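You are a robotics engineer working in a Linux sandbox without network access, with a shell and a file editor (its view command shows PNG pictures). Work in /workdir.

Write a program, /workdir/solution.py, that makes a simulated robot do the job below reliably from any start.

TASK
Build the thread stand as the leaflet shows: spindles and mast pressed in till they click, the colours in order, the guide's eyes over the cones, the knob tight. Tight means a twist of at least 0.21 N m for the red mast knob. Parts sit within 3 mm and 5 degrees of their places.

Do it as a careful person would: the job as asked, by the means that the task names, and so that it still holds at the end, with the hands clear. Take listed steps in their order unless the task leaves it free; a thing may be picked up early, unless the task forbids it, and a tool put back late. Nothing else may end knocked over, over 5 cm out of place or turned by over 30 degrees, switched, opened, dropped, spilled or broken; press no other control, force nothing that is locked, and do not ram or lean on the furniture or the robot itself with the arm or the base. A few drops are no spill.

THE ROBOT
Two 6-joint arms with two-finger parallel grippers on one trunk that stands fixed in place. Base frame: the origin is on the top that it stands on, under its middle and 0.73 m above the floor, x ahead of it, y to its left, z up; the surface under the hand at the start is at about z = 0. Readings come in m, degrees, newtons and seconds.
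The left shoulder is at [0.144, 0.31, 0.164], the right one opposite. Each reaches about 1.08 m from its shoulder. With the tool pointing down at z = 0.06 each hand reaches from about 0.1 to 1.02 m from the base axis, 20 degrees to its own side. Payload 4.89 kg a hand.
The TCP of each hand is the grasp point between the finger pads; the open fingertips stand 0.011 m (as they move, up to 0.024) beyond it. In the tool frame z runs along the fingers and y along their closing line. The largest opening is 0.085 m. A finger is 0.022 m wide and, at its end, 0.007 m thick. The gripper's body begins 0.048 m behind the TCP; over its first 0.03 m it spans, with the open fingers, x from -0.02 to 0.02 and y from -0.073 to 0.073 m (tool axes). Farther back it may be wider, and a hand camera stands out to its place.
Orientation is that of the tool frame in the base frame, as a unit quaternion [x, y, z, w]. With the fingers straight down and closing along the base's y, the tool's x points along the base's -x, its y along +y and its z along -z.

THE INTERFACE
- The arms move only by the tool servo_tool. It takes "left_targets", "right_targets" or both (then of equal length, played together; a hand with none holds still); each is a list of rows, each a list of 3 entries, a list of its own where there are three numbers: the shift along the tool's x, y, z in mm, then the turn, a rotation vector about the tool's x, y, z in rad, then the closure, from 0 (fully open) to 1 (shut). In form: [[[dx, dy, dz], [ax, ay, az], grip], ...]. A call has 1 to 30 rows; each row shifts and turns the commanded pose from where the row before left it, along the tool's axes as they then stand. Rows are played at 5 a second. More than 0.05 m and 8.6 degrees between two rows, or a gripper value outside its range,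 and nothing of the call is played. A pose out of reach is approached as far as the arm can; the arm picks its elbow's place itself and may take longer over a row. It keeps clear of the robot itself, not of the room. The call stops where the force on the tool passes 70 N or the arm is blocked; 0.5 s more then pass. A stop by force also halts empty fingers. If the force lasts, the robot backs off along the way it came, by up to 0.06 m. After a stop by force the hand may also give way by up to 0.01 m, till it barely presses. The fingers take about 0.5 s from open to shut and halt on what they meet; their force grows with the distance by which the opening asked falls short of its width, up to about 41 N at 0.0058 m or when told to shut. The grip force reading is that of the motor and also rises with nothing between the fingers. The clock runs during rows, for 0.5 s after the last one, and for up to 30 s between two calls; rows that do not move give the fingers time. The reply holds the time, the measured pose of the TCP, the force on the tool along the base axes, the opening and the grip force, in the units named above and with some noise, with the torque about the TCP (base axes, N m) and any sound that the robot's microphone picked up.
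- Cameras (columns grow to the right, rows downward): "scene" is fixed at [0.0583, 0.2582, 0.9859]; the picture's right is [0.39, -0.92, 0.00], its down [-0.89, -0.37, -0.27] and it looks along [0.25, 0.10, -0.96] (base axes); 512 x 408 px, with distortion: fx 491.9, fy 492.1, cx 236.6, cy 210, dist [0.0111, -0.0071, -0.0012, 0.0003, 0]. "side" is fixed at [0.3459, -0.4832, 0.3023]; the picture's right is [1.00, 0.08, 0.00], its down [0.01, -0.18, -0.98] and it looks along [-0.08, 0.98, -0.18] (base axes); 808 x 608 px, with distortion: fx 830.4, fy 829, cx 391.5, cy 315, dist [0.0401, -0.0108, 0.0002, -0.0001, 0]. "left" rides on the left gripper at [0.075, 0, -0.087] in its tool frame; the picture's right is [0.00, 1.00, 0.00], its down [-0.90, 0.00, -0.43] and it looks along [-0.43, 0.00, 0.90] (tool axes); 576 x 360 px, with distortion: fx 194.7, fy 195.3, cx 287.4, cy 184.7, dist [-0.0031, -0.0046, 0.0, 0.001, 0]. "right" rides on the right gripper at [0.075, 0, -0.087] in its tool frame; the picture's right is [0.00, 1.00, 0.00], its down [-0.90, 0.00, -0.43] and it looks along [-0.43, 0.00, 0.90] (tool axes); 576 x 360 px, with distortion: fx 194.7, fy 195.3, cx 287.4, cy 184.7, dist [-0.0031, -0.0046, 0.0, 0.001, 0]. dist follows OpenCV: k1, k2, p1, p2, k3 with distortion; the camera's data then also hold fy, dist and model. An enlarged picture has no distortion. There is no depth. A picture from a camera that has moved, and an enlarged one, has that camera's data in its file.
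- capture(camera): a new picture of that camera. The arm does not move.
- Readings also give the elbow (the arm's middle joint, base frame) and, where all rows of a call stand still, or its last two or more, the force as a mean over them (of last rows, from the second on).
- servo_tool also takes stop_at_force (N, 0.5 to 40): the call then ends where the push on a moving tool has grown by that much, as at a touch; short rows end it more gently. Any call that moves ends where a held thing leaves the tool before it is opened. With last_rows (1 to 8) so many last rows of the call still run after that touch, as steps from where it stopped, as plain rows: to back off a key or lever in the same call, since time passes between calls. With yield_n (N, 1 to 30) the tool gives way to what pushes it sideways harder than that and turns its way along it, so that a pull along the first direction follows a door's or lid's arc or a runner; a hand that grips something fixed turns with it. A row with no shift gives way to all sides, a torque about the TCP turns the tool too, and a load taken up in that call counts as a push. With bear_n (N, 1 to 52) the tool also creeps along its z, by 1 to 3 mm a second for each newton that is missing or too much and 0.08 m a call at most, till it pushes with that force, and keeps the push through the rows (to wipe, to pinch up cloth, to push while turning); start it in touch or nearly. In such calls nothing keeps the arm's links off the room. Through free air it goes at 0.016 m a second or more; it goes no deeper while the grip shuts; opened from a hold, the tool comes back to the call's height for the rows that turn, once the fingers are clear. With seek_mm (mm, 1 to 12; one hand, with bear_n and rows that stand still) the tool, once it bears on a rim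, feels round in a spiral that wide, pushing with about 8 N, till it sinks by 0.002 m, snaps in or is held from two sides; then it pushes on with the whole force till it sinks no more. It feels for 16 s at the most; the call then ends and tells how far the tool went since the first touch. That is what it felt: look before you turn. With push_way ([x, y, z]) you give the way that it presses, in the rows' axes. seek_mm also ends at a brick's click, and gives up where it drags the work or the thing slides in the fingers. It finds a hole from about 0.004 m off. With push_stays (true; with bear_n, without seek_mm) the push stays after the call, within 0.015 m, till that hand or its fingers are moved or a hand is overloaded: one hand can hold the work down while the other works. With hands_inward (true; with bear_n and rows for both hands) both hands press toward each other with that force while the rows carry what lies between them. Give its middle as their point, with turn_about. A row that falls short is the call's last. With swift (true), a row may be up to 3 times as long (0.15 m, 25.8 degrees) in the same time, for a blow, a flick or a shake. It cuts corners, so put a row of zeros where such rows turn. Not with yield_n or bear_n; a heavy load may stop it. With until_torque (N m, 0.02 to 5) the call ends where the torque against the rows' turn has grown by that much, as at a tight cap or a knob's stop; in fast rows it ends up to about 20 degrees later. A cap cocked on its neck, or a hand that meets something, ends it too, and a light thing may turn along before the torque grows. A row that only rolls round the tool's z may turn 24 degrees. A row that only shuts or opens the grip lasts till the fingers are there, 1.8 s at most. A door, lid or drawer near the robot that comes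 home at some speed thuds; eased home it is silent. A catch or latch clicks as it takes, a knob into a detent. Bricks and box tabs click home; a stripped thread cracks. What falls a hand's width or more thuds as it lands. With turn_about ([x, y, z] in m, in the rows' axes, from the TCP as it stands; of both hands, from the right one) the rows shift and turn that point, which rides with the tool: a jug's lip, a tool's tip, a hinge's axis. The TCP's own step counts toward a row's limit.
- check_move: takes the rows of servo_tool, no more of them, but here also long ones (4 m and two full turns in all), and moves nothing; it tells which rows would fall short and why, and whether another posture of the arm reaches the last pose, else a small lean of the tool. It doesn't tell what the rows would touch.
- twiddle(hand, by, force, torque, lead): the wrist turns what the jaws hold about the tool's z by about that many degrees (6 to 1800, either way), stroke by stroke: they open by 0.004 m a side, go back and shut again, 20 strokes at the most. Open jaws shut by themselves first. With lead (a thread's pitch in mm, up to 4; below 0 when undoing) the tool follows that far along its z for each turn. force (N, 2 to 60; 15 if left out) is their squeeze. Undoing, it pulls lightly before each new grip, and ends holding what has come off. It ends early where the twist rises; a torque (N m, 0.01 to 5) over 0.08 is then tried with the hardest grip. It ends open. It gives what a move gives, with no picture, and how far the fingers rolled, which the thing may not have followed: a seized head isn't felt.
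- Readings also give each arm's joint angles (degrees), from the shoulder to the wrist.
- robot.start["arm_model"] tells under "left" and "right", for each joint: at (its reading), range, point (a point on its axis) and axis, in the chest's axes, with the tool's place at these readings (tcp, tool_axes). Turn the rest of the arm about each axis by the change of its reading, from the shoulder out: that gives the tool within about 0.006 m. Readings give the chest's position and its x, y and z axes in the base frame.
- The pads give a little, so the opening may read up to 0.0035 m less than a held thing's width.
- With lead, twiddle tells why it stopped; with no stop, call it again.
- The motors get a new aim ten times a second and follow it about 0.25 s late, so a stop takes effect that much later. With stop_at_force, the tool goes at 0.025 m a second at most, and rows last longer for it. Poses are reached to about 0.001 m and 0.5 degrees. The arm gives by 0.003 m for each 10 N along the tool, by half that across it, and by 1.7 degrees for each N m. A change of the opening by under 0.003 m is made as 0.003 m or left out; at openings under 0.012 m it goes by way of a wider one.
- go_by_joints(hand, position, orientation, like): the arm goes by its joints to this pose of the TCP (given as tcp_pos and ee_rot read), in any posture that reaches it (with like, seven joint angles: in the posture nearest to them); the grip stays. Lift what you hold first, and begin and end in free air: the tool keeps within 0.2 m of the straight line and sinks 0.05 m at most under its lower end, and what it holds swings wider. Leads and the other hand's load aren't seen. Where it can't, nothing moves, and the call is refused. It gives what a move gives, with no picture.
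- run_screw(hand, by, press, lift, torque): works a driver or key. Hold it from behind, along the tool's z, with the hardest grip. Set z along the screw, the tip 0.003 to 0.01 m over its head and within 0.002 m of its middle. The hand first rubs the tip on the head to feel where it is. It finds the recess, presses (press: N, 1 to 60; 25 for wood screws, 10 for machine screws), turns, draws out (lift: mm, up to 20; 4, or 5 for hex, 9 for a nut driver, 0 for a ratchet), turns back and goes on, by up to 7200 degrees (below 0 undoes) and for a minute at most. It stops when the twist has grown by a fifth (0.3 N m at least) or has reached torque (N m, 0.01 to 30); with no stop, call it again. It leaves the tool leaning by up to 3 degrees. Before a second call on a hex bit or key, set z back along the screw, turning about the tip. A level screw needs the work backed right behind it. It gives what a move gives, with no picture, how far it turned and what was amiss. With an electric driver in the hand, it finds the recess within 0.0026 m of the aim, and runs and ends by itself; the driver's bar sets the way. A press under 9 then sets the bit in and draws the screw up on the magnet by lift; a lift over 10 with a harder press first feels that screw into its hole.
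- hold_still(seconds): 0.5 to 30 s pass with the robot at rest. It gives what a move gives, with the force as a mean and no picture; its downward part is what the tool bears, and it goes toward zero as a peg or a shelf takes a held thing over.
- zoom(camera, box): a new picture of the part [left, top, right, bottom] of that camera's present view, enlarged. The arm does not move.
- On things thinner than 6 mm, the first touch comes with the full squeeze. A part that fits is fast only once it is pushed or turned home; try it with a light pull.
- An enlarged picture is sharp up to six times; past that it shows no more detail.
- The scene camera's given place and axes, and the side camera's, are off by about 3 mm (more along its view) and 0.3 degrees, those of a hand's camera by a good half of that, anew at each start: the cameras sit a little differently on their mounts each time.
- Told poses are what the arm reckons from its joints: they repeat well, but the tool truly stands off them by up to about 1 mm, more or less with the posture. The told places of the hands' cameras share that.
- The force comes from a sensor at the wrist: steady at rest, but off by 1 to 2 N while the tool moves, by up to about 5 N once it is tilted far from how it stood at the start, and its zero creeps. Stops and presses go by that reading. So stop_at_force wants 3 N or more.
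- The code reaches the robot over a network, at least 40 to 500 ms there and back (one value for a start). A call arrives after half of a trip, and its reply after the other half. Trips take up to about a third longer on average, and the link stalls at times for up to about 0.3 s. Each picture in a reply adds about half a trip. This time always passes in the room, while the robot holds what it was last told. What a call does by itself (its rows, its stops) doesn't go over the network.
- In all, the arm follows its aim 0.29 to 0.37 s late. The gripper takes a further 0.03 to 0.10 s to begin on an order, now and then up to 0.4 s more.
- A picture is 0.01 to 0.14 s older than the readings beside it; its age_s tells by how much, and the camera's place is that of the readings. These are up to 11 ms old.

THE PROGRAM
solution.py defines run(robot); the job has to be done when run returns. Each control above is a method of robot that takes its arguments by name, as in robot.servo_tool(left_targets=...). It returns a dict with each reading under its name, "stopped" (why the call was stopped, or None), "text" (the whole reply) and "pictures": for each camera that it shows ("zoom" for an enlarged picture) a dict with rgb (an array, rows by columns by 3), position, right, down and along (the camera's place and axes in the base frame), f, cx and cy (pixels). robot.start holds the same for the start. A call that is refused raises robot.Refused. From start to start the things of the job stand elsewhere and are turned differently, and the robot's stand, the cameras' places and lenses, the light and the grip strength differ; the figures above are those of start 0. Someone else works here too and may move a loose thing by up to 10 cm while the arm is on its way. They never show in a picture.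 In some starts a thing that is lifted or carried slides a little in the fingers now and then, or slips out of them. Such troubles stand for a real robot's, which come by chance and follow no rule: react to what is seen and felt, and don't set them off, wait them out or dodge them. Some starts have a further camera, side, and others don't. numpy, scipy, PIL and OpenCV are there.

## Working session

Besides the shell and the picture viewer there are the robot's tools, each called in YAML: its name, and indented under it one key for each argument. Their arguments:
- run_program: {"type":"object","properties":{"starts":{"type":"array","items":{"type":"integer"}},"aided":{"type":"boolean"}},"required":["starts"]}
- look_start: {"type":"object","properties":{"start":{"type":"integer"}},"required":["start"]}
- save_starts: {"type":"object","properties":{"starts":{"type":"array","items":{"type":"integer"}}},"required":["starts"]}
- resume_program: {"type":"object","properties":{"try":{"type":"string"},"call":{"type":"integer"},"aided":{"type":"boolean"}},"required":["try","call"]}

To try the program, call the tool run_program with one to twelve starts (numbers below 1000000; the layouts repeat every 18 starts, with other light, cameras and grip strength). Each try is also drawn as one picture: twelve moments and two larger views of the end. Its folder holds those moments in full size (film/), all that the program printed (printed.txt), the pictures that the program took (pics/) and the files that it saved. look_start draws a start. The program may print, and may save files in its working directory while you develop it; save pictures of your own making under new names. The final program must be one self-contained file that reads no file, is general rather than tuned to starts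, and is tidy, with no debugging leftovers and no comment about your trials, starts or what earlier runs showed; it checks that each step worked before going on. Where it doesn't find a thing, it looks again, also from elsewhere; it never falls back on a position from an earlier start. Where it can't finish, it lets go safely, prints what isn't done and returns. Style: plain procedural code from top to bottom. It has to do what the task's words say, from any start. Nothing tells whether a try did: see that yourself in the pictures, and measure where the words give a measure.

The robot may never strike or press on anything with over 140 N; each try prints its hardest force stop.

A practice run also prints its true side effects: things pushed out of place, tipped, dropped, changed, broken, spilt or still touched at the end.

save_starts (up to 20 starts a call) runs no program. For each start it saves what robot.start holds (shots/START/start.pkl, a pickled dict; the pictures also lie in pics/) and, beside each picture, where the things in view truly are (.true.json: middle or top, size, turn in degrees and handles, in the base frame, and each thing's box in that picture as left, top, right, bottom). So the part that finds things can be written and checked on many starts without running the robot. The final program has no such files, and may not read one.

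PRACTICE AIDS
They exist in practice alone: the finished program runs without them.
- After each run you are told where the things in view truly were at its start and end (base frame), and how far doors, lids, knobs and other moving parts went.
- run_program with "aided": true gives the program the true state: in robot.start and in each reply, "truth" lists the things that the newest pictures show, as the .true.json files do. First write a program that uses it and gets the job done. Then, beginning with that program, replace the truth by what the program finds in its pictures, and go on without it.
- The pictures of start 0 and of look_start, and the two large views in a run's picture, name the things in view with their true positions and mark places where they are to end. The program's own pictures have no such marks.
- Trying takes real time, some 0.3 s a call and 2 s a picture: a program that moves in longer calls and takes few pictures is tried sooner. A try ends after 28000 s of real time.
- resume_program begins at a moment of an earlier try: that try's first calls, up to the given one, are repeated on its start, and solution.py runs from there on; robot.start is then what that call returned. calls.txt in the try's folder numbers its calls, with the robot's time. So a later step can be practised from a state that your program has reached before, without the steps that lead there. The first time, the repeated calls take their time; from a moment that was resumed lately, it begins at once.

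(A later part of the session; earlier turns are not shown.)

```bash
cd /workdir && cat src/10_geometry* src/20_shapes* src/30_vision*
```

```text
"""Builds the thread stand: spindles, cone holders, cones, mast, guide and knob, in the leaflet's order.

Parts are found by fitting their edge models to pictures. Every grasp and path is planned against a model of
both arms and of what was seen on the table. Lengths are in metres, angles in radians, poses are 4x4 matrices.
"""
from contextlib import suppress
from itertools import islice, product

import cv2
import numpy as np
from scipy.fft import fft2, ifft2
from scipy.spatial.transform import Rotation

MM = 0.001
DEG = np.pi / 180
X, Y, Z = np.eye(3)
HANDS = ("left", "right")


# ---------------------------------------------------------------- poses

def turn(axis, angle):
    return Rotation.from_rotvec(np.asarray(axis, float) * angle).as_matrix()


def pose(position=(0, 0, 0), rotation=np.eye(3)):
    T = np.eye(4)
    T[:3, :3] = rotation
    T[:3, 3] = position
    return T


def inverse(T):
    return pose(-T[:3, :3].T @ T[:3, 3], T[:3, :3].T)


def apply(T, points):
    return np.asarray(points) @ T[:3, :3].T + T[:3, 3]


def shifted(T, by):
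    return pose(T[:3, 3] + by, T[:3, :3])


def rotvec(R):
    return Rotation.from_matrix(R).as_rotvec()


def spin(degrees):
    return pose(rotation=turn(Z, degrees * DEG))


def yaw_of(T):
    return np.arctan2(T[1, 0], T[0, 0])


def lean_of(T):
    return np.arccos(np.clip(T[2, 2], -1, 1))


def unit(v):
    return v / np.maximum(np.linalg.norm(v, axis=-1, keepdims=True), 1e-12)


def distance(a, b):
    return float(np.linalg.norm(a[:3, 3] - b[:3, 3]))


def angle_between(a, b):
    return float(np.linalg.norm(rotvec(a[:3, :3].T @ b[:3, :3])))


def spun_like(T, like, step):
    """The pose T, spun about its own z by whole steps (degrees) till it is most like another."""
    R = T[:3, :3].T @ like[:3, :3]
    return T @ spin(step * round(np.arctan2(R[1, 0] - R[0, 1], R[0, 0] + R[1, 1]) / DEG / step))


def between(A, B, share):
    """The pose at this share of the straight way from A to B."""
    return pose(A[:3, 3] + share * (B[:3, 3] - A[:3, 3]),
                A[:3, :3] @ turn(rotvec(A[:3, :3].T @ B[:3, :3]), share))


# ---------------------------------------------------------------- shapes of the parts (given in mm)
# A shape holds edge points with their directions, tapers (whose outlines depend on the view),
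# convex solids that hide what is behind them, and blocks (boxes and cylinders) for collision checks.

def shape(points=(), tangents=(), tapers=(), solids=(), blocks=()):
    return dict(points=np.reshape(points, (-1, 3)), tangents=np.reshape(tangents, (-1, 3)),
                tapers=list(tapers), solids=list(solids), blocks=list(blocks))


def join(*shapes):
    return shape(np.vstack([s["points"] for s in shapes]), np.vstack([s["tangents"] for s in shapes]),
                 *[sum((s[key] for s in shapes), []) for key in ("tapers", "solids", "blocks")])


def moved(s, T):
    R = T[:3, :3]
    return shape(apply(T, s["points"]), s["tangents"] @ R.T,
                 [(apply(T, a), ra, apply(T, b), rb) for a, ra, b, rb in s["tapers"]],
                 [(n @ R.T, d + n @ R.T @ T[:3, 3]) for n, d in s["solids"]],
                 [(T @ frame, half, is_round) for frame, half, is_round in s["blocks"]])


def at(s, x=0, y=0, z=0):
    return moved(s, pose(np.array([x, y, z]) * MM))


def line(a, b, step=2.5):
    a, b = np.array(a, float), np.array(b, float)
    n = max(1, int(np.linalg.norm(b - a) / step))
    return shape((a + np.outer((np.arange(n) + 0.5) / n, b - a)) * MM, np.tile(unit(b - a), (n, 1)))


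def outline(corners, z, step=2.5):
    return join(*[line((*a, z), (*b, z), step) for a, b in zip(corners, corners[1:] + corners[:1])])


def ring(radius, z):
    a = np.linspace(0, 2 * np.pi, int(np.clip(radius * 2.2, 16, 48)), endpoint=False)
    return shape(np.stack([radius * np.cos(a), radius * np.sin(a), z + 0 * a], 1) * MM,
                 np.stack([-np.sin(a), np.cos(a), 0 * a], 1))


def rectangle(wide, deep):
    return [(-wide / 2, -deep / 2), (wide / 2, -deep / 2), (wide / 2, deep / 2), (-wide / 2, deep / 2)]


def prism(corners, z0, z1):
    """The solid over a convex outline that runs counterclockwise."""
    c = np.array(corners, float)
    side = unit(np.roll(c, -1, 0) - c)
    normals = np.stack([side[:, 1], -side[:, 0], 0 * side[:, 0]], 1)
    return shape(solids=[(np.vstack([normals, Z, -Z]), np.r_[(normals[:, :2] * c).sum(1), z1, -z0] * MM)])


def block(wide, deep, z0, z1, is_round=False):
    return shape(blocks=[(pose(Z * (z0 + z1) / 2 * MM), np.array([wide, deep, z1 - z0]) / 2 * MM, is_round)])


def bar(wide, deep, z0, z1, step=2.5):
    c = rectangle(wide, deep)
    return join(outline(c, z0, step), outline(c, z1, step), prism(c, z0, z1), block(wide, deep, z0, z1),
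                *[line((*p, z0), (*p, z1), 1.5 * step) for p in c])


def taper(r0, z0, r1, z1):
    a = np.linspace(0, 2 * np.pi, 12, endpoint=False)
    slope = (r0 - r1) / (z1 - z0)
    normals = np.stack([np.cos(a), np.sin(a), slope + 0 * a], 1)
    solid = (np.vstack([normals, Z, -Z]), np.r_[0 * a + 0.96 * r0 + slope * z0, z1, -z0] * MM)
    wide = 2 * max(r0, r1)
    return join(shape(tapers=[(Z * z0 * MM, r0 * MM, Z * z1 * MM, r1 * MM)], solids=[solid]),
                block(wide, wide, z0, z1, True))


def disc(r0, z0, r1, z1):
    return join(taper(r0, z0, r1, z1), ring(r0, z0), ring(r1, z1))


def rounded(corners, radii):
    """An outline whose corners are replaced by arcs."""
    c = np.array(corners, float)
    out = []
    for before, here, after, radius in zip(np.roll(c, 1, 0), c, np.roll(c, -1, 0), radii):
        u, v = unit(before - here), unit(after - here)
        half = np.arccos(u @ v) / 2
        middle = here + unit(u + v) * radius / np.sin(half)
        first = np.arctan2(*(here + u * radius / np.tan(half) - middle)[::-1])
        for a in first + np.linspace(0, np.pi - 2 * half, 2 + int((np.pi - 2 * half) / 0.35)):
            out.append(tuple(middle + radius * np.array([np.cos(a), np.sin(a)])))
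    return out


def below(s, z):
    """The same shape, hiding nothing above z, so that the rim of a chamfered hole stays in view."""
    return dict(s, solids=[(n, np.r_[d[:-2], z * MM, d[-1]]) for n, d in s["solids"]])


SOCKET_X, SOCKET_Y, MAST_Y = (-68, 0, 68), -24.6, 39.4      # on the base, whose y points to the mast
RACK_X = (-75.5, -25.5, 24.5, 77.5)                         # three spindles, then the mast
PLATE = rounded([(-105, -62.5), (105, -62.5), (105, 27.3), (29.7, 62.5), (-29.7, 62.5), (-105, 27.3)],
                [22, 30, 20, 20, 20, 20])
BOSS = join(below(taper(13, 16, 12, 33.6), 31.5), ring(12, 33.6), ring(5.15, 32.4))
EYE = join(disc(9, 0, 9, 9), ring(2.8, 9), ring(2.8, 0))
LOBES = [tuple((15 + 0.85 * np.cos(8 * a)) * np.array([np.cos(a), np.sin(a)])) for a in np.arange(48) * np.pi / 24]
SHAPES = {
    "base": join(outline(PLATE, 14, 5), prism(PLATE, 0, 14), at(block(210, 90, 0, 16), 0, -17.5),
                 at(block(130, 36, 0, 16), 0, 45), *[at(BOSS, x, SOCKET_Y) for x in SOCKET_X],
                 at(join(below(bar(24.8, 24.8, 16, 42), 39.5), outline(rectangle(14.5, 14.5), 40.3)), 0, MAST_Y)),
    "spindle": join(dict(taper(5, 0.8, 5, 89.2), blocks=[]), block(10, 10, 0, 90, True), ring(4.5, 0.2), ring(4.5, 89.8)),
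    "holder": join(disc(28, 0, 28, 4), taper(17, 4, 17, 17), taper(17, 17, 13.5, 36), ring(17, 4),
                   ring(13.5, 36), ring(5.4, 36), ring(5.4, 0)),
    "cone": join(taper(26, 0, 26, 6), ring(26, 0), taper(26, 6, 20, 95), ring(20, 95), disc(10.5, 95, 9, 108),
                 ring(5.9, 108)),
    "mast": join(bar(14, 14, 0, 200, 4), bar(10, 10, 200, 216), taper(2.9, 216, 2.9, 228), ring(2.2, 228)),
    "guide": join(bar(25, 25, 0, 18), outline(rectangle(10.5, 10.5), 18), at(bar(12, 43, 0, 8), 0, -34),
                  *[at(bar(51, 9.7, 0, 8.3), x, -64) for x in (-34, 34)], *[at(EYE, x, -64) for x in SOCKET_X]),
    "knob": join(outline(LOBES, 19.5), outline(LOBES, 5), dict(taper(14.2, 5, 14.2, 19.5), tapers=[], blocks=[]),
                 block(32, 32, 0, 20, True)),
    "rack": bar(210, 60, 0, 34, 6),
    "drum": join(disc(43, 0, 43, 3), taper(36, 3, 36, 52), ring(33, 52), ring(11.5, 52)),
    "roll": join(disc(48, 0, 48, 48), ring(37, 48)),
    "leaflet": join(moved(join(outline(rectangle(420, 305), 0, 10), prism(rectangle(420, 305), -2, 0),
                               block(420, 305, -40, 0)), pose((0, 0.0763, 0.132), turn(X, 60 * DEG))),
                    at(block(420, 90, 0, 180), 0, 148)),
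}


# ---------------------------------------------------------------- fitting shapes to pictures

MOUNTS = {}       # camera -> correction of its told pose, in its own axes


def make_view(name, picture):
    """A picture without distortion, with its camera's pose."""
    rgb, f, middle = picture["rgb"], picture["f"], np.array([picture["cx"], picture["cy"]])
    if "dist" in picture:
        lens = np.array([[f, 0, middle[0]], [0, picture.get("fy", f), middle[1]], [0, 0, 1]])
        ideal = np.array([[f, 0, middle[0]], [0, f, middle[1]], [0, 0, 1]])
        maps = cv2.initUndistortRectifyMap(lens, np.array(picture["dist"]), None, ideal, rgb.shape[1::-1], 5)
        rgb = cv2.remap(rgb, *maps, cv2.INTER_CUBIC, borderMode=cv2.BORDER_REPLICATE)
    axes = np.stack([picture["right"], picture["down"], picture["along"]], 1)
    told = pose(picture["position"], Rotation.from_matrix(axes).as_matrix())
    image = cv2.GaussianBlur(rgb.astype(np.float32), (0, 0), 0.7)
    gx, gy = cv2.Scharr(image, -1, 1, 0) / 32, cv2.Scharr(image, -1, 0, 1) / 32
    grain = float(np.median(np.sqrt((gx ** 2 + gy ** 2).sum(2))))
    return dict(name=name, image=image, gx=gx, gy=gy, grain=max(grain, 0.8), f=f, middle=middle, told=told,
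                camera=told @ MOUNTS.setdefault(name, np.eye(4)), size=np.array(rgb.shape[1::-1]), hiders=[], mask=None)


def project(view, points):
    """Pixels and depths of points."""
    p = (points - view["camera"][:3, 3]) @ view["camera"][:3, :3]
    return view["middle"] + view["f"] * p[..., :2] / np.maximum(p[..., 2:], 1e-3), p[..., 2]


def unproject(view, pixels, height):
    """Where the rays through pixels meet a level plane."""
    pixels = np.asarray(pixels, float)
    rays = np.concatenate([(pixels - view["middle"]) / view["f"], np.ones(pixels.shape[:-1] + (1,))], -1)
    rays = rays @ view["camera"][:3, :3].T
    eye = view["camera"][:3, 3]
    return eye + rays * ((height - eye[2]) / np.minimum(rays[..., 2:], -1e-3))


def sample(image, pixels):
    flat = pixels.reshape(len(pixels), -1, 2).astype(np.float32)
    values = cv2.remap(image, flat, None, cv2.INTER_LINEAR, borderMode=cv2.BORDER_REPLICATE)
    return values.reshape(pixels.shape[:-1] + image.shape[2:])


def hidden(points, eye, solids):
    """Which points cannot be seen from the eye because of these solids."""
    out = np.zeros(len(points), bool)
    for normals, offsets in solids:
        start = points @ normals.T - (offsets - 0.25 * MM)
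        end = eye @ normals.T - (offsets - 0.25 * MM)
        with np.errstate(divide="ignore", invalid="ignore"):
            cross = start / (start - end)
        enter = np.where(start > 0, np.where(end > 0, 2, cross), 0).max(1)
        leave = np.where(end > 0, np.where(start > 0, -1, cross), 1).min(1)
        out |= enter < leave
    return out


def in_sight(view, points, solids=()):
    pixels, depth = project(view, points)
    seen = (depth > 0.02) & (pixels > 3).all(1) & (pixels < view["size"] - 4).all(1)
    if view["mask"] is not None:
        seen[seen] = view["mask"][pixels[seen, 1].astype(int), pixels[seen, 0].astype(int)] == 0
    seen[seen] = ~hidden(points[seen], view["camera"][:3, 3], list(solids) + view["hiders"])
    return seen


def edges_of(s, eye):
    """Edge points and directions of a shape, with the outlines of its tapers as seen from the eye."""
    points, tangents = [s["points"]], [s["tangents"]]
    for a, ra, b, rb in s["tapers"]:
        length = np.linalg.norm(b - a)
        axis, slope = (b - a) / length, (ra - rb) / length
        along = (eye - a) @ axis
        across = eye - a - along * axis
        cosine = (ra - slope * along) / max(np.linalg.norm(across), 1e-6)
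        if abs(cosine) < 0.98:
            n = max(1, int(length / (3 * MM)))
            for sign in (-1, 1):
                out = cosine * unit(across) + sign * np.sqrt(1 - cosine ** 2) * np.cross(axis, unit(across))
                run = b + rb * out - a - ra * out
                points.append(a + ra * out + np.outer((np.arange(n) + 0.5) / n, run))
                tangents.append(np.tile(unit(run), (n, 1)))
    return np.vstack(points), np.vstack(tangents)


def visible_edges(view, s, others=()):
    """Visible edge points of a placed shape, their directions, and their share of what could be in view."""
    eye = view["camera"][:3, 3]
    points, tangents = edges_of(s, eye)
    facing = ~hidden(points, eye, s["solids"]) & (np.abs((unit(points - eye) * tangents).sum(1)) < 0.97)
    points, tangents = points[facing], tangents[facing]
    seen = in_sight(view, points, others)
    return points[seen], tangents[seen], seen.mean() if len(seen) else 0.0


def edge_pixels(view, points, tangents):
    """Pixels, normals in the picture, and pixels per metre of edge points."""
    pixels, depth = project(view, points)
    way = unit(project(view, points + 1e-4 * tangents)[0] - pixels)
    return pixels, np.stack([way[:, 1], -way[:, 0]], 1), view["f"] / depth


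def seek_edges(view, pixels, normals, reach):
    """For each pixel, the offset along its normal to the likeliest edge within reach, and that edge's strength."""
    steps = np.arange(-np.ceil(reach) - 1, np.ceil(reach) + 1.1, 0.5 if reach < 6 else 1.0)
    ways = np.stack([-normals[:, 1], normals[:, 0]], 1)
    slope = 0
    for aside in (-1.5, 0, 1.5):
        spots = (pixels + aside * ways)[:, None] + steps[:, None] * normals[:, None]
        slope = slope + (sample(view["gx"], spots) * normals[:, None, :1]
                         + sample(view["gy"], spots) * normals[:, None, 1:]) / 3
    power = np.linalg.norm(slope, axis=2) / view["grain"]
    before, here, after = power[:, :-2], power[:, 1:-1], power[:, 2:]
    peaks = np.where((here >= before) & (here > after), here, 0)
    best = (peaks / (peaks + 4) * np.exp(-0.7 * (steps[1:-1] / reach) ** 2)).argmax(1)
    a, b, c = (v[np.arange(len(best)), best] for v in (before, here, after))
    offsets = steps[1:-1][best] + (steps[1] - steps[0]) * np.clip(0.5 * (a - c) / np.minimum(a - 2 * b + c, -1e-6), -1, 1)
    return offsets, peaks[np.arange(len(best)), best]


def edge_terms(view, points, tangents, reach):
    """Weighted equations that pull edge points onto the picture's edges: a gradient per point and a misfit."""
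    pixels, normals, scale = edge_pixels(view, points, tangents)
    reach = max(reach * float(np.median(scale)), 2.0)
    offsets, power = seek_edges(view, pixels, normals, reach)
    weights = np.clip((power - 1.2) / 3, 0, 1) * np.maximum(1 - (offsets / (reach + 0.5)) ** 2, 0) ** 2
    inside = np.concatenate([normals, -((pixels - view["middle"]) * normals).sum(1, keepdims=True) / view["f"]], 1)
    gradients = scale[:, None] * inside @ view["camera"][:3, :3].T
    noise = np.hypot(max(1.5, reach / 2), 0.4 * MM * scale)
    return gradients * (np.sqrt(weights) / noise)[:, None], offsets * np.sqrt(weights) / noise


def twisted(T, twist):
    return pose(T[:3, 3] + twist[:3], turn(twist[3:], 1) @ T[:3, :3])


def twist_between(A, B):
    return np.r_[B[:3, 3] - A[:3, 3], rotvec(B[:3, :3] @ A[:3, :3].T)]


def stiffness(spread):
    return np.diag(1 / (np.reshape(spread, (-1, 6)) * np.repeat([MM, DEG], 3)).ravel() ** 2)


def fit(s, T, views, spread, reaches=(3, 2, 1.2, 0.8, 0.6), others=(), axes=np.eye(3), pivot=(0, 0, 0)):
    """Moves a shape from pose T till its edges lie on those of the views.

    spread says how far the pivot may shift along, and the shape turn about, each of the axes (mm and degrees).
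    """
    s, T = at(s, *-np.array(pivot) / MM), T @ pose(pivot)
    frame = np.kron(np.eye(2), axes)
    prior = frame @ stiffness(spread) @ frame.T
    first = T
    for reach in reaches:
        placed = moved(s, T)
        edges = [(view, apply(inverse(T), p), t @ T[:3, :3])
                 for view in views for p, t, _ in [visible_edges(view, placed, others)] if len(p)]
        for _ in range(3):
            H, g = prior, -prior @ twist_between(first, T)
            for view, points, tangents in edges:
                points = apply(T, points)
                gradients, misfit = edge_terms(view, points, tangents @ T[:3, :3].T, reach * MM)
                J = np.hstack([gradients, np.cross(points - T[:3, 3], gradients)])
                H, g = H + J.T @ J, g + J.T @ misfit
            T = twisted(T, np.linalg.solve(H, g))
    return T @ pose(-np.array(pivot))


def agreement(s, T, views, others=()):
    """How well the views show a shape at T (0 to 1), and how many full sights of it they amount to."""
    total = weight = sights = 0.0
    for view in views:
        points, tangents, share = visible_edges(view, moved(s, T), others)
        if len(points) >= 8:
            pixels, normals, scale = edge_pixels(view, points, tangents)
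            near = max(1.0, 0.5 * MM * float(np.median(scale)))
            offsets, power = seek_edges(view, pixels, normals, near)
            hits = np.clip((power - 1.2) / 1.5, 0, 1) * (np.abs(offsets) < near)
            sharp = share * min(float(np.median(scale)), 2000)
            total, weight, sights = total + sharp * hits.mean(), weight + sharp, sights + share
    return total / max(weight, 1e-9), sights


def calibrate(shapes, poses, views, trust, reaches):
    """Finds how the cameras truly sit, together with the poses of shapes on the table that their views show."""
    cameras = sorted({view["name"] for view in views})
    first = poses = list(poses) + [MOUNTS[name] for name in cameras]
    prior = stiffness([[30, 30, 0.5, 0.15, 0.15, 10]] * len(shapes) + [
        trust * np.array([2, 2, 2, 0.2, 0.2, 0.2] if name in HANDS else [4, 4, 12, 0.4, 0.4, 0.4]) for name in cameras])
    for reach in reaches:
        placed = [moved(s, T) for s, T in zip(shapes, poses)]
        edges = [(i, view, apply(inverse(poses[i]), p), t @ poses[i][:3, :3]) for i in range(len(shapes)) for view in views
                 for p, t, _ in [visible_edges(view, placed[i], sum((o["solids"] for o in placed if o is not placed[i]), []))]
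                 if len(p)]
        for _ in range(3):
            H, g = prior.copy(), -prior @ np.concatenate([twist_between(A, B) for A, B in zip(first, poses)])
            for i, view, points, tangents in edges:
                points, j = apply(poses[i], points), len(shapes) + cameras.index(view["name"])
                far = reach * MM * (1 if view["name"] in HANDS else 1.8)
                gradients, misfit = edge_terms(view, points, tangents @ poses[i][:3, :3].T, far)
                own = gradients @ view["camera"][:3, :3]
                J = np.hstack([gradients, np.cross(points - poses[i][:3, 3], gradients),
                               -own, -np.cross(apply(inverse(view["camera"]), points), own)])
                columns = np.r_[6 * i:6 * i + 6, 6 * j:6 * j + 6]
                H[np.ix_(columns, columns)] += J.T @ J
                g[columns] += J.T @ misfit
            poses = [twisted(T, step) for T, step in zip(poses, np.linalg.solve(H, g).reshape(-1, 6))]
            MOUNTS.update(zip(cameras, poses[len(shapes):]))
            for view in views:
                view["camera"] = view["told"] @ MOUNTS[view["name"]]
    return poses[:len(shapes)]


def redness(s, T, views):
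    """How much red outweighs green on a shape, from -1 to 1."""
    colours = [np.ones((1, 3))]
    for view in views:
        points = visible_edges(view, moved(s, T))[0]
        if len(points):
            pixels = project(view, points)[0]
            colours.append(sample(view["image"], (pixels + pixels.mean(0))[:, None] / 2)[:, 0])
    colours = np.vstack(colours) + 4
    return float(np.median((colours[:, 0] - colours[:, 1]) / (colours[:, 0] + colours[:, 1])))
```

```bash
cd /workdir && cat src/40_arms* src/45_things* 
```

```text
# ---------------------------------------------------------------- the arms: kinematics and bodies

STATE = dict(robot=None, reading=None, arm={}, opening={}, held={}, busy="left", calibrated=set(), heard="")


def read_arm_model(start):
    for hand in HANDS:
        model = start["arm_model"][hand]
        p = np.array(model["point"])[[0, 1, 3, 4, 5, 6]]
        tcp, across = np.array(model["tcp"]), np.array(model["axis"][1])
        out = across * np.sign(across @ (p[1] - p[0]))
        STATE["arm"][hand] = dict(
            foot=p[0] + start["chest position"], side=np.sign(p[0][1]), shoulder=out @ (p[1] - p[0]),
            fore_offset=out @ (p[2] - p[0]), wrist_offset=out @ (p[4] - p[0]),
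            upper=np.linalg.norm(np.cross(p[2] - p[1], out)), fore=np.linalg.norm(p[3] - p[2]),
            wrist=abs((p[5] - p[4]) @ np.array(model["axis"][5])),
            tool=(tcp - p[4]) @ np.array(model["tool_axes"])[:, 2],
            limits=np.array(model["range"])[[0, 1, 3, 4, 5, 6]] * DEG)
    SHAPES.update(posts=fixed_posts(), plate=at(bar(196, 60, 80, 110), -23))
    SHAPES["robot"] = join(SHAPES["posts"], SHAPES["plate"])


def joints(hand):
    return np.array(STATE["reading"][hand + "_joint angles"])[[0, 1, 3, 4, 5, 6]] * DEG


def tool_pose(hand):
    r = STATE["reading"]
    return pose(r[hand + "_tcp_pos"], Rotation.from_quat(r[hand + "_ee_rot"]).as_matrix())


def arm_plane(arm, pan):
    """The level direction in which an arm points, and the one in which its shoulder sticks out."""
    heading = -arm["side"] * pan
    return (np.stack([np.cos(heading), np.sin(heading), 0 * pan], -1),
            arm["side"] * np.stack([np.sin(heading), -np.cos(heading), 0 * pan], -1))


def forward(hand, q):
    """Tool poses and link points for rows of joint angles."""
    arm, q = STATE["arm"][hand], np.atleast_2d(q)
    ahead, out = arm_plane(arm, q[:, 0])

    def way(angle):
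        return np.sin(angle)[:, None] * ahead + np.cos(angle)[:, None] * Z

    pitch = q[:, 1] + q[:, 2] - q[:, 3]
    elbow = arm["foot"] + arm["upper"] * way(q[:, 1])
    wrist = elbow + arm["fore"] * way(q[:, 1] + q[:, 2])
    hinge = way(pitch + np.pi / 2)
    centre = wrist + arm["wrist_offset"] * out + arm["wrist"] * hinge
    z = np.cos(q[:, 4:5]) * out - np.sin(q[:, 4:5]) * way(pitch)
    x = -np.cos(q[:, 5:6]) * hinge + arm["side"] * np.sin(q[:, 5:6]) * np.cross(z, hinge)
    T = np.tile(np.eye(4), (len(q), 1, 1))
    T[:, :3, :] = np.stack([x, np.cross(z, x), z, centre + arm["tool"] * z], 2)
    foot = arm["foot"] + 0 * out
    links = [(foot + 0.06 * out, foot + 0.16 * out, 0.064, 3),
             (foot + arm["shoulder"] * out, elbow + arm["shoulder"] * out, 0.056, 9),
             (elbow + 0.02 * out, elbow + 0.155 * out, 0.064, 4),
             (elbow + arm["fore_offset"] * out, wrist + arm["fore_offset"] * out, 0.047, 10),
             (wrist - 0.012 * out, wrist + arm["wrist_offset"] * out, 0.045, 5),
             (centre - (arm["wrist"] + 0.02) * hinge, centre, 0.044, 4),
             (centre - 0.02 * z, centre + 0.08 * z, 0.044, 4)]
    return T, links


def solve_joints(hand, T):
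    """The joint angles, in the posture that the arms start in, for a tool pose; None if it is out of reach."""
    arm, z = STATE["arm"][hand], T[:3, 2]
    centre = T[:3, 3] - arm["tool"] * z - arm["foot"]
    level = np.hypot(centre[0], centre[1])
    if level < arm["wrist_offset"] + 0.02:
        return None
    pan = -arm["side"] * np.arctan2(centre[1], centre[0]) - np.arcsin(arm["wrist_offset"] / level)
    ahead, out = arm_plane(arm, pan)
    pitch = np.arctan2(-z @ ahead, -z[2])
    hinge = np.cos(pitch) * ahead - np.sin(pitch) * Z
    wrist = centre - arm["wrist"] * hinge
    r, h = wrist @ ahead, wrist[2]
    cosine = (r * r + h * h - arm["upper"] ** 2 - arm["fore"] ** 2) / (2 * arm["upper"] * arm["fore"])
    if abs(cosine) > 1:
        return None
    elbow = np.arccos(cosine)
    lift = np.arctan2(r, h) - np.arctan2(arm["fore"] * np.sin(elbow), arm["upper"] + arm["fore"] * cosine)
    q = np.array([pan, lift, elbow, lift + elbow - pitch, np.arccos(np.clip(z @ out, -1, 1)),
                  np.arctan2(arm["side"] * T[:3, 0] @ np.cross(z, hinge), -T[:3, 0] @ hinge)])
    return q if within_limits(hand, q) else None


def safe_limits(hand):
    """The joints' ranges, kept off their ends and off the stretched arm and the straight wrist."""
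    limits = STATE["arm"][hand]["limits"] + [4 * DEG, -4 * DEG]
    limits[2], limits[4] = (20 * DEG, 157 * DEG), (20 * DEG, 160 * DEG)
    return limits


def within_limits(hand, q):
    limits = safe_limits(hand)
    return bool(((q >= limits[:, 0]) & (q <= limits[:, 1])).all())


def fingertip(opening):
    """How far the fingertips stand beyond the TCP; they swing forward as they close."""
    return np.sqrt(0.05715 ** 2 - (opening / 2 - 0.0052) ** 2) - 0.0328


def gripper_balls(opening):
    """The gripper as balls (x, y, z, radius) in the tool frame."""
    half, tip = opening / 2 / MM, fingertip(opening) / MM
    low, high = np.array([half + 21, tip - 50]), np.array([min(55 + half / 3, 61), -63 - 0.55 * half])
    balls = [(0, 0, -120, 41), (0, 0, -142, 41), (82, 0, -99, 20), (52, 0, -120, 13),
             (-44, 0, -91, 17), (-44, 0, -111, 17)]
    for s in (-1, 1):
        balls += [(0, s * 13, -67, 20), (0, s * 22, -86, 22)]
        balls += [(0, s * y, z, 15) for share in (0.33, 0.66, 1) for y, z in [low + share * (high - low)]]
        for t in (-1, 1):
            balls += [(t * 9, s * (half + 3.5), tip - 2, 2.5), (t * 7, s * (half + 7), tip - 47, 12),
                      (t * 4, s * low[0], low[1], 11)]
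            balls += [(t * 5, s * (half + 6.5), tip - back, 6.5) for back in (8, 19, 30)]
    return np.array(balls, float) * MM


def surface_balls(s):
    """Small balls all over a shape's blocks."""
    balls = []
    for frame, half, is_round in s["blocks"]:
        x, y, z = (np.linspace(-h, h, 2 + int(h / 0.009)) for h in half)
        a = np.linspace(0, 2 * np.pi, 4 + int(half[0] / 0.003), endpoint=False)
        rim = (np.stack([np.cos(a), np.sin(a)], 1) * half[0] if is_round else
               [(u, v) for u in x for v in y if abs(u) == half[0] or abs(v) == half[1]])
        balls += list(apply(frame, [(u, v, w) for u, v in rim for w in z]))
    return np.c_[balls, np.full(len(balls), MM)]


def body_balls(hand, q, opening, load=None):
    """Centres (rows, balls, 3) and radii of an arm's balls, and the link that each belongs to.

    Links 0 to 6 run from the shoulder to the wrist; 7 is the gripper and 8 its load (kind, pose in the tool).
    """
    T, links = forward(hand, q)
    groups = [gripper_balls(opening)]
    if load is not None:
        balls = surface_balls(SHAPES[load[0]])
        groups.append(np.c_[apply(load[1], balls[:, :3]), balls[:, 3]])
    centres = [a[:, None] + np.linspace(0, 1, n)[:, None] * (b - a)[:, None] for a, b, _, n in links]
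    centres += [g[:, :3] @ T[:, :3, :3].transpose(0, 2, 1) + T[:, None, :3, 3] for g in groups]
    radii = [np.full(n, r) for _, _, r, n in links] + [g[:, 3] for g in groups]
    return (np.concatenate(centres, 1), np.concatenate(radii),
            np.concatenate([np.full(len(r), i) for i, r in enumerate(radii)]))


def fixed_posts():
    """The arms' feet, and the trunk with its pole."""
    feet = [at(join(taper(76, 0, 76, 100), taper(62, 100, 62, 240)), *arm["foot"][:2] / MM)
            for arm in STATE["arm"].values()]
    pole = moved(taper(30, 0, 30, 1000), pose((-0.008, 0, 0.1), turn(Y, -12.5 * DEG)))
    return join(*feet, taper(56, 0, 56, 85), pole)


def block_gaps(centres, blocks):
    """The distance of each point to the nearest of these boxes and cylinders."""
    gaps = np.full(centres.shape[:-1], 1.0)
    for frame, half, is_round in blocks:
        d = np.abs((centres - frame[:3, 3]) @ frame[:3, :3])
        if is_round:
            a, b, c = np.hypot(d[..., 0], d[..., 1]) - half[0], -1.0, d[..., 2] - half[2]
        else:
            a, b, c = d[..., 0] - half[0], d[..., 1] - half[1], d[..., 2] - half[2]
        outside = np.sqrt(np.maximum(a, 0) ** 2 + np.maximum(b, 0) ** 2 + np.maximum(c, 0) ** 2)
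        gaps = np.minimum(gaps, outside + np.minimum(np.maximum(np.maximum(a, b), c), 0))
    return gaps


def ball_gaps(centres, radii, others, other_radii):
    """For each row, the least gap between two sets of balls."""
    squares = ((centres ** 2).sum(-1)[:, :, None] + (others ** 2).sum(-1)[:, None]
               - 2 * centres @ others.transpose(0, 2, 1))
    return (np.sqrt(np.maximum(squares, 0)) - radii[:, None] - other_radii).min((1, 2))


# ---------------------------------------------------------------- what is known of the room and the things

CONES = ("pink cone", "cream cone", "teal cone")          # in the order of the sockets
SPINDLES = ("spindle 1", "spindle 2", "spindle 3")
HOLDERS = ("holder 1", "holder 2", "holder 3")
BYSTANDERS = ("drum", "roll", "leaflet 1", "leaflet 2")
ON_TABLE = ("base", *BYSTANDERS, "rack", "guide", *CONES, *HOLDERS, "knob")
THINGS = {}       # name -> its pose T, the thing that it sits on, and whether it is lost from view
ROOM = dict(wall=None, cameras=[], area=None)


class Trouble(Exception):
    """A step did not work out as planned."""


def other(hand):
    return HANDS[hand == "left"]


def kind_of(name):
    return next(word for word in name.split() if word in SHAPES)


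def shape_of(name):
    return SHAPES[kind_of(name)]


def placed_shape(name):
    return moved(shape_of(name), THINGS[name]["T"])


def note(name, T, on=None):
    """Notes where a thing is; what sits on it goes along."""
    for child in family(name)[1:]:
        note(child, T @ inverse(THINGS[name]["T"]) @ THINGS[child]["T"], name)
    THINGS[name] = dict(T=T, on=on, lost=False)


def family(name):
    return [name] + [child for child, thing in THINGS.items() if thing["on"] == name]


def assembly(name):
    """The shape of a thing together with what sits on it."""
    return join(shape_of(name), *[moved(placed_shape(child), inverse(THINGS[name]["T"])) for child in family(name)[1:]])


def lose(name):
    for member in family(name):
        THINGS[member] = dict(THINGS[member], lost=True, on=None if member == name else name)


def hand_with(name):
    return next((hand for hand, load in STATE["held"].items() if load["name"] == name), None)


def make_seat(on, place, rim=0.0):
    """A place (mm) on another thing or on the table, and the height at which a part begins to go into it."""
    return dict(on=on, T=pose(np.array(place) * MM), depth=max(rim - place[2], 0) * MM)


def seat_pose(seat):
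    return THINGS[seat["on"]]["T"] @ seat["T"] if seat["on"] else seat["T"]


def sitter(seat):
    """The name of the thing in a seat, if there is one."""
    return next((name for name in standing() if THINGS[name]["on"] == seat["on"]
                 and distance(THINGS[name]["T"], seat_pose(seat)) < 3.5 * MM), None)


def rack_seats(name):
    """The holes of the rack that this part fits."""
    holes = {"spindle": RACK_X[:3], "mast": RACK_X[3:]}.get(kind_of(name), ())
    return [make_seat("rack", (x, 0, 10), 34) for x in holes if "rack" in standing()]


def standing(skip=()):
    """The names of the things whose places are known and that are in no hand."""
    return [name for name, thing in THINGS.items() if name not in skip and not hand_with(name) and not thing["lost"]]


def blocks_around(*skip):
    return [block for name in standing(skip) for block in placed_shape(name)["blocks"]]


def solids_around(*skip):
    """What may hide a thing: the other things, what the hands hold, and the robot's fixed body."""
    shapes = [placed_shape(name) for name in standing(skip)] + [SHAPES["robot"]]
    shapes += [moved(shape_of(load["name"]), tool_pose(hand) @ load["grip"])
               for hand, load in STATE["held"].items() if load["name"] not in skip]
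    return [solid for s in shapes for solid in s["solids"]]


def corners_of(s):
    return surface_balls(s)[:, :3]


def has_place(name, T, gap=-0.006):
    """Whether a thing could be at T with this gap to the others."""
    s = moved(shape_of(name), T)
    points = np.vstack([corners_of(s)] + [frame[:3, 3] for frame, _, _ in s["blocks"]])
    return (block_gaps(points, blocks_around(*family(name)) + SHAPES["robot"]["blocks"]).min() > gap
            and ROOM["wall"] + 0.01 - points[:, 1].max() > gap)
```

```bash
cd /workdir && cat src/50_paths* src/60_looking*
```

```text
# ---------------------------------------------------------------- clearance and paths

RANDOM = np.random.default_rng(0)


def cruise():
    """Hands and loads travel above this height: over everything low, and over the mast while its place is unknown."""
    return 0.125 if "mast" in standing() or hand_with("mast") else 0.26


def load_of(hand):
    load = STATE["held"].get(hand)
    return load and (kind_of(load["name"]), load["grip"])


def setting(hand, skip=(), alone=False, **changes):
    """Everything that a clearance check needs; alone leaves out the other arm."""
    o = other(hand)
    centres, radii, _ = body_balls(o, joints(o), STATE["opening"][o], load_of(o))
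    room = [(pose(Y * (ROOM["wall"] + 0.997)), np.array([3, 1, 3.0]), False)]
    room += [(pose(p), np.full(3, 0.06), True) for p in ROOM["cameras"]] + SHAPES["plate"]["blocks"]
    return dict(dict(hand=hand, opening=STATE["opening"][hand], load=load_of(hand), blocks=room + blocks_around(*skip),
                     neighbour=None if alone else (centres, radii), lowest=-1), **changes)


def clearance(scene, q):
    """For each row of joint angles, the least room to spare around the arm, its gripper and its load."""
    centres, radii, link = body_balls(scene["hand"], q, scene["opening"], scene["load"])
    heights, hand = centres[..., 2] - radii, link >= 7
    wide = radii + np.select([link == 8, link == 7], [0.002, 0.026], 0.014)     # the robot keeps this far from itself
    rooms = [(block_gaps(centres, scene["blocks"]) - radii).min(1),
             (heights * np.where(radii < 0.007, 4, 1)).min(1),                  # fingertips may come near the table
             np.where(heights[:, hand].min(1) < scene["lowest"], -1, 1),
             (block_gaps(centres[:, link >= 2], SHAPES["posts"]["blocks"]) - wide[link >= 2]).min(1),
             ball_gaps(centres[:, link >= 5], wide[link >= 5], centres[:, link <= 1], radii[link <= 1]),
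             ball_gaps(centres[:, hand], wide[hand], centres[:, link == 3], radii[link == 3])]
    if scene["neighbour"] is not None:
        rooms.append(ball_gaps(centres, wide, *scene["neighbour"]))
    return np.min(rooms, 0)


def lowest_point(scene, q):
    centres, radii, link = body_balls(scene["hand"], q, scene["opening"], scene["load"])
    return (centres[..., 2] - radii)[:, link >= 7].min()


def straight(hand, *poses, step=0.012):
    """Joint angles along straight lines through tool poses; None if a piece is out of reach."""
    path = [solve_joints(hand, poses[0])]
    for A, B in zip(poses, poses[1:]):
        n = 1 + int(max(distance(A, B) / step, angle_between(A, B) * 0.15 / step))
        path += [solve_joints(hand, between(A, B, (i + 1) / n)) for i in range(n)]
    if any(q is None for q in path) or np.abs(np.diff(path, axis=0)).max(initial=0) > 25 * DEG:
        return None


def sweep(q0, q1):
    """Joint angles from q0 to q1 in steps of about a centimetre at the hand."""
    n = 1 + int(np.linalg.norm((q1 - q0) * [0.7, 0.7, 0.6, 0.4, 0.4, 0.12]) / 0.014)
    return np.linspace(q0, q1, n + 1)


def is_clear(scene, path, margin):
    return all(clearance(scene, piece).min() >= margin for piece in (path[len(path) // 8::6], path) if len(piece))


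def way_out(scene, q, margin):
    """A short way from q up to cruising height and this much room; it never comes nearer to things than it starts."""
    hand, room, T = scene["hand"], clearance(scene, q)[0], forward(scene["hand"], q)[0][0]

    def lack(room_there, q_there):
        return max(margin - room_there, 0) + 0.06 * max(cruise() - lowest_point(scene, q_there), 0)

    best = lack(room, q), room, np.array([q])
    outward = unit((T[:3, 3] - STATE["arm"][hand]["foot"]) * [1, 1, 0])
    for far in (0.02, 0.04, 0.07, 0.1, 0.13, 0.17):
        for way in (Z, -T[:3, 2], unit(Z + outward), outward, unit(Z - Y), unit(Z - X), unit(Z - outward)):
            path = straight(hand, T, shifted(T, far * way)) if best[0] > 0 else None
            rooms = clearance(scene, path) if path is not None else [-1]
            if min(rooms) >= min(room, 0.006) - MM and lack(rooms[-1], path[-1]) < max(best[0] - MM, 1e-6):
                best = lack(rooms[-1], path[-1]), rooms[-1], path
    return best[1:]


def search_path(scene, q0, q1, margin):
    """Grows a tree from each end till the two meet, then cuts the corners."""
    limits = safe_limits(scene["hand"])
    low = np.maximum(np.minimum(q0, q1) - 0.7, limits[:, 0])
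    high = np.minimum(np.maximum(q0, q1) + 0.7, limits[:, 1])
    trees = [[[q0]], [[q1]]]
    for attempt in range(300):
        goal, branches = RANDOM.uniform(low, high), [None, None]
        for side in (attempt % 2, 1 - attempt % 2):
            branch = min(trees[side], key=lambda b: np.linalg.norm((b[-1] - goal) * [1, 1, 1, 0.6, 0.6, 0.2]))
            steps = sweep(branch[-1], goal)[::2]
            blocked = np.flatnonzero(clearance(scene, steps) < margin)
            if len(blocked) and blocked[0] < 4:
                break
            goal = steps[blocked[0] - 2] if len(blocked) else goal
            branches[side] = branch + [goal]
            trees[side].append(branches[side])
        if None not in branches and np.allclose(branches[0][-1], branches[1][-1]):
            corners = branches[0] + branches[1][-2::-1]
            path = np.vstack([sweep(a, b) for a, b in zip(corners, corners[1:])])
            for _ in range(25):
                i, j = np.sort(RANDOM.integers(len(path), size=2))
                if is_clear(scene, sweep(path[i], path[j]), margin):
                    path = np.vstack([path[:i], sweep(path[i], path[j]), path[j + 1:]])
            return path
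    return None


def plan_path(scene, q0, q1):
    """Joint angles along a clear way: straight if it can be, else over the things, else around them."""
    hand = scene["hand"]
    T0, T1 = forward(hand, [q0, q1])[0]
    direct = straight(hand, T0, T1) if distance(T0, T1) < 0.15 else None
    ends = clearance(scene, [q0, q1]).min()
    if direct is not None and is_clear(scene, direct, np.clip(ends - 2 * MM, min(ends, 3 * MM) - 1e-4, 0.015)):
        return direct
    for wish in (0.02, 0.008):
        (room0, first), (room1, last) = way_out(scene, q0, wish), way_out(scene, q1, wish)
        margin = min(room0, room1, wish) - MM
        if margin < 0:
            return None
        a, b = first[-1], last[-1]
        above = dict(scene, lowest=min(cruise(), lowest_point(scene, [a, b])) - 0.005)
        ends = forward(hand, [a, b])[0]
        ways = [[a, b]]
        for height in np.arange(min(ends[:, 2, 3]) + 0.04, 0.56, 0.05):
            for bulge in (0, 0.08):
                raised = [solve_joints(hand, shifted(T, Z * max(height - T[2, 3], 0) + bulge * unit(
                    (T[:3, 3] - STATE["arm"][hand]["foot"]) * [1, 1, 0]))) for T in ends]
                if raised[0] is not None and raised[1] is not None:
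                    ways.append([a, *raised, b])
        paths = (np.vstack([sweep(u, v) for u, v in zip(way, way[1:])]) for way in ways)
        path = next((p for p in paths if is_clear(above, p, margin)), None)
        if path is None:
            path = search_path(above, a, b, margin)
        if path is not None:
            return np.vstack([first, path, last[::-1]])
    return None


# ---------------------------------------------------------------- moving

def call(control, **arguments):
    reply = getattr(STATE["robot"], control)(**arguments)
    if "t" in reply:
        STATE["reading"] = reply
    STATE["heard"] += " ".join(row for row in reply["text"].splitlines() if row.startswith("heard"))
    log_call(control, arguments, reply)  #D
    return reply


def rows_along(hand, poses, start):
    closure = 1.0 if hand in STATE["held"] else float(np.clip(1 - STATE["opening"][hand] / 0.085, 0, 1))
    steps = [inverse(A) @ B for A, B in zip([start] + list(poses), poses)]
    return [[(step[:3, 3] / MM).tolist(), rotvec(step[:3, :3]).tolist(), closure] for step in steps]


def in_reach(hand, paths):
    """Whether the robot itself agrees that the arm can go along these paths, one after the other."""
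    counts = [min(len(path), 2 + int(18 * len(path) / sum(map(len, paths)))) for path in paths]
    stops = np.vstack([path[np.linspace(0, len(path) - 1, n + 1).astype(int)[1:]] for path, n in zip(paths, counts)])
    try:
        rows = rows_along(hand, list(forward(hand, stops)[0]), tool_pose(hand))
        return "fall short" not in call("check_move", **{hand + "_targets": rows})["text"]
    except STATE["robot"].Refused:
        return True


def play(hand, poses, **options):
    """Sends the tool through poses, one a row; returns the last reply."""
    rows = rows_along(hand, poses, tool_pose(hand))
    for first in range(0, len(rows), 30):
        reply = call("servo_tool", **{hand + "_targets": rows[first:first + 30]}, **options)
        load = STATE["held"].get(hand)
        if load and ("left the tool" in (reply["stopped"] or "") or reply[hand + "_width"] < 0.4 * load["width"]):
            THINGS[load["name"]] = dict(T=tool_pose(hand) @ load["grip"], on=None, lost=True)
            del STATE["held"][hand]
            raise Trouble(f"the {load['name']} is not between the fingers")
        if reply["stopped"]:
            break
    return reply


def follow(hand, path, goal):
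    """Plays a path of joint angles, easing in and out."""
    T = forward(hand, path)[0]
    turns = Rotation.from_matrix(T[:-1, :3, :3].transpose(0, 2, 1) @ T[1:, :3, :3]).magnitude()
    cost = np.maximum.reduce([np.linalg.norm(np.diff(T[:, :3, 3], axis=0), axis=1) / 0.036, turns / (7.5 * DEG),
                              np.abs(np.diff(path, axis=0)).max(1) / (10 * DEG)])
    marks = np.r_[0, np.cumsum(cost + 1e-9)]
    weights = np.r_[0.35, 0.7, np.ones(int(np.ceil(max(marks[-1] - 2.1, 0)))), 0.7, 0.35]
    stops = np.cumsum(weights) / weights.sum() * marks[-1]
    poses = list(forward(hand, np.stack([np.interp(stops, marks, angle) for angle in path.T], 1))[0])
    reply = play(hand, poses[:-1] + [goal])
    if reply["stopped"] or distance(tool_pose(hand), goal) > 0.012:
        raise Trouble(f"the {hand} arm did not get through ({reply['stopped']})")


def path_to(scene, start, goal):
    q0, q1 = solve_joints(scene["hand"], start), solve_joints(scene["hand"], goal)
    return None if q1 is None else plan_path(scene, joints(scene["hand"]) if q0 is None else q0, q1)


def travel(hand, goal):
    """Takes the tool to a pose along a clear way."""
    path = path_to(setting(hand), tool_pose(hand), goal)
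    if path is None:
        raise Trouble(f"no clear way for the {hand} arm")
    follow(hand, path, goal)


def slide(hand, goal, step=0.02, **options):
    """Takes the tool straight to a pose, in rows of at most this length."""
    start = tool_pose(hand)
    n = 1 + int(max(distance(start, goal) / step, angle_between(start, goal) / (5 * DEG)))
    return play(hand, [between(start, goal, (i + 1) / n) for i in range(n)], **options)


def settle(hand, goal):
    """Slides to a pose through free air and corrects what is left of the way."""
    for _ in range(3):
        if distance(tool_pose(hand), goal) < 0.6 * MM and angle_between(tool_pose(hand), goal) < 0.6 * DEG:
            break
        if slide(hand, goal)["stopped"]:
            raise Trouble(f"the {hand} arm was stopped")


def set_fingers(hand, opening):
    STATE["opening"][hand] = opening
    return play(hand, [tool_pose(hand)])


def facing(position, heading, tilt=0):
    """A tool pose with the fingers down, the camera toward this heading, and the fingertips swung toward it."""
    return pose(position, turn(Z, heading + np.pi) @ turn(Y, tilt) @ np.diag([-1.0, 1, -1]))


def make_way(hand, poses):
    """Parks the other arm well away from where this one is to work."""
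    STATE["busy"], idle, scene = hand, other(hand), setting(other(hand))
    angles = [q for T in poses for q in [solve_joints(hand, T)] if q is not None]
    centres, radii, _ = body_balls(hand, angles, 0.085, load_of(hand))

    def gap(q):
        return ball_gaps(centres, radii, *body_balls(idle, q, scene["opening"], scene["load"])[:2]).min()

    if gap(joints(idle)) > 0.08:
        return
    places = []
    for heading, out, height in product(np.arange(-75, 76, 15) * DEG, (0.3, 0.42), (0.38, 0.5, 0.64)):
        T = facing(STATE["arm"][idle]["foot"] + [out * np.cos(heading), out * np.sin(heading), 0], heading + np.pi)
        T[2, 3] = height
        q = solve_joints(idle, T)
        if q is not None and abs(T[1, 3]) < 0.52 and clearance(scene, q)[0] > 0.02:
            places.append((min(gap(q), 0.2) - 0.01 * np.abs(q - joints(idle)).sum(), T))
    for _, T in sorted(places, key=lambda place: -place[0])[:4]:
        path = path_to(scene, tool_pose(idle), T)
        if path is not None:
            return follow(idle, path, T)


# ---------------------------------------------------------------- looking

HAND_CAMERA = {}     # each hand camera's place in its tool frame, and its lens
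BALL = unit(RANDOM.normal(size=(60, 3)))


def read_cameras(start):
    for name, picture in start["pictures"].items():
        view = make_view(name, picture)
        if name in HANDS:
            HAND_CAMERA[name] = dict(view, camera=inverse(tool_pose(name)) @ view["told"])
        else:
            ROOM["cameras"].append(view["told"][:3, 3])


def hand_view(hand, T):
    """What the hand's camera would be with the tool at T, without a picture."""
    return dict(HAND_CAMERA[hand], camera=T @ HAND_CAMERA[hand]["camera"] @ MOUNTS[hand], mask=None, hiders=[])


def gripper_solids(T, opening):
    half, tip = opening / 2 / MM, fingertip(opening) / MM
    pieces = [prism(rectangle(42, 60), -85, -47)]
    for s in (-1, 1):
        pieces += [at(prism(rectangle(24, 15), tip - 42, tip + 1), 0, s * (half + 7)),
                   at(prism(rectangle(40, 40), tip - 80, tip - 37), 0, s * (half + 18))]
    return moved(join(*pieces), T)["solids"]


def mask_arms(view):
    """Marks what the arms hide in a view; a hand's own gripper hides only what lies behind it."""
    view["mask"] = np.zeros(view["image"].shape[:2], np.uint8)
    for hand in HANDS:
        centres, radii, link = body_balls(hand, joints(hand), STATE["reading"][hand + "_width"])
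        pixels, depth = project(view, centres[0])
        if hand == view["name"]:
            view["hiders"] = gripper_solids(tool_pose(hand), STATE["reading"][hand + "_width"])
            depth[link >= 5] = 0
        for centre, radius, away in zip(centres[0], radii, depth):
            if away > radius + 0.01:
                rim = project(view, centre + radius * BALL)[0]
                cv2.fillConvexPoly(view["mask"], cv2.convexHull(np.clip(rim, -9999, 9999).astype(np.int32)), 1)
    return view


def take(camera, box=None):
    """A new view from a camera, or of a part of its picture, enlarged."""
    if box is None:
        picture = call("capture", camera=camera)["pictures"][camera]
    else:
        picture = call("zoom", camera=camera, box=[int(round(v)) for v in box])["pictures"]["zoom"]
    return mask_arms(make_view(camera, picture))


def take_close(hand, points, border=0.012):
    """An enlarged view from a hand's camera that holds these points."""
    view = hand_view(hand, tool_pose(hand))
    pixels, depth = project(view, np.asarray(points))
    size = view["size"]
    low, high = np.clip(pixels.min(0), 0, size), np.clip(pixels.max(0), 0, size)
    extent = high - low + 2 * border * view["f"] / max(np.median(depth), 0.05)
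    half = size / 2 * np.clip((extent / size).max(), 1 / 6, 1)
    middle = np.clip((low + high) / 2, half, size - half)
    return take(hand, [*(middle - half), *(middle + half)])


def viewpoints(hand, point, away):
    """Tool poses that give a hand's camera a clear view of a point, as (effort, eye, pose)."""
    scene, solids, found = setting(hand, alone=True), solids_around(), []
    for heading, tilt, more in product(range(0, 360, 30), (0, 20, 40), (0, 0.05, 0.1)):
        T = facing(point, heading * DEG, tilt * DEG) @ pose(-Z * (away + more))
        q = solve_joints(hand, T)
        if q is not None and clearance(scene, q)[0] > 0.02 and lowest_point(scene, q) > cruise():
            eye = hand_view(hand, T)["camera"][:3, 3]
            sight = np.linspace(point + 0.05 * unit(eye - point), eye, 12)
            centres, radii, link = body_balls(hand, q, scene["opening"])
            blocked = (ball_gaps(sight[None], np.full(12, 0.01), centres[:, link < 5], radii[link < 5])[0] < 0
                       or hidden(sight[:1], eye, solids)[0])
            found.append((0.3 * np.abs(q - joints(hand)).sum() + tilt / 40 + 10 * more + 5 * blocked, eye, T))
    return found


def look_at(point, away, eyes, hands=HANDS):
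    """Takes a hand's camera to a view of a point that differs from the earlier eyes; returns that hand, or None."""
    options = [(effort + 1.5 * (hand != STATE["busy"]) + 3 * (hand in STATE["held"]), hand, eye, T)
               for hand in hands for effort, eye, T in viewpoints(hand, point, away)
               if all(np.linalg.norm(eye - earlier) > 0.1 for earlier in eyes)]
    for _, hand, eye, T in sorted(options, key=lambda option: option[0])[:6]:
        with suppress(Trouble):
            make_way(hand, [T])
            travel(hand, T)
            eyes.append(eye)
            return hand
    return None
```

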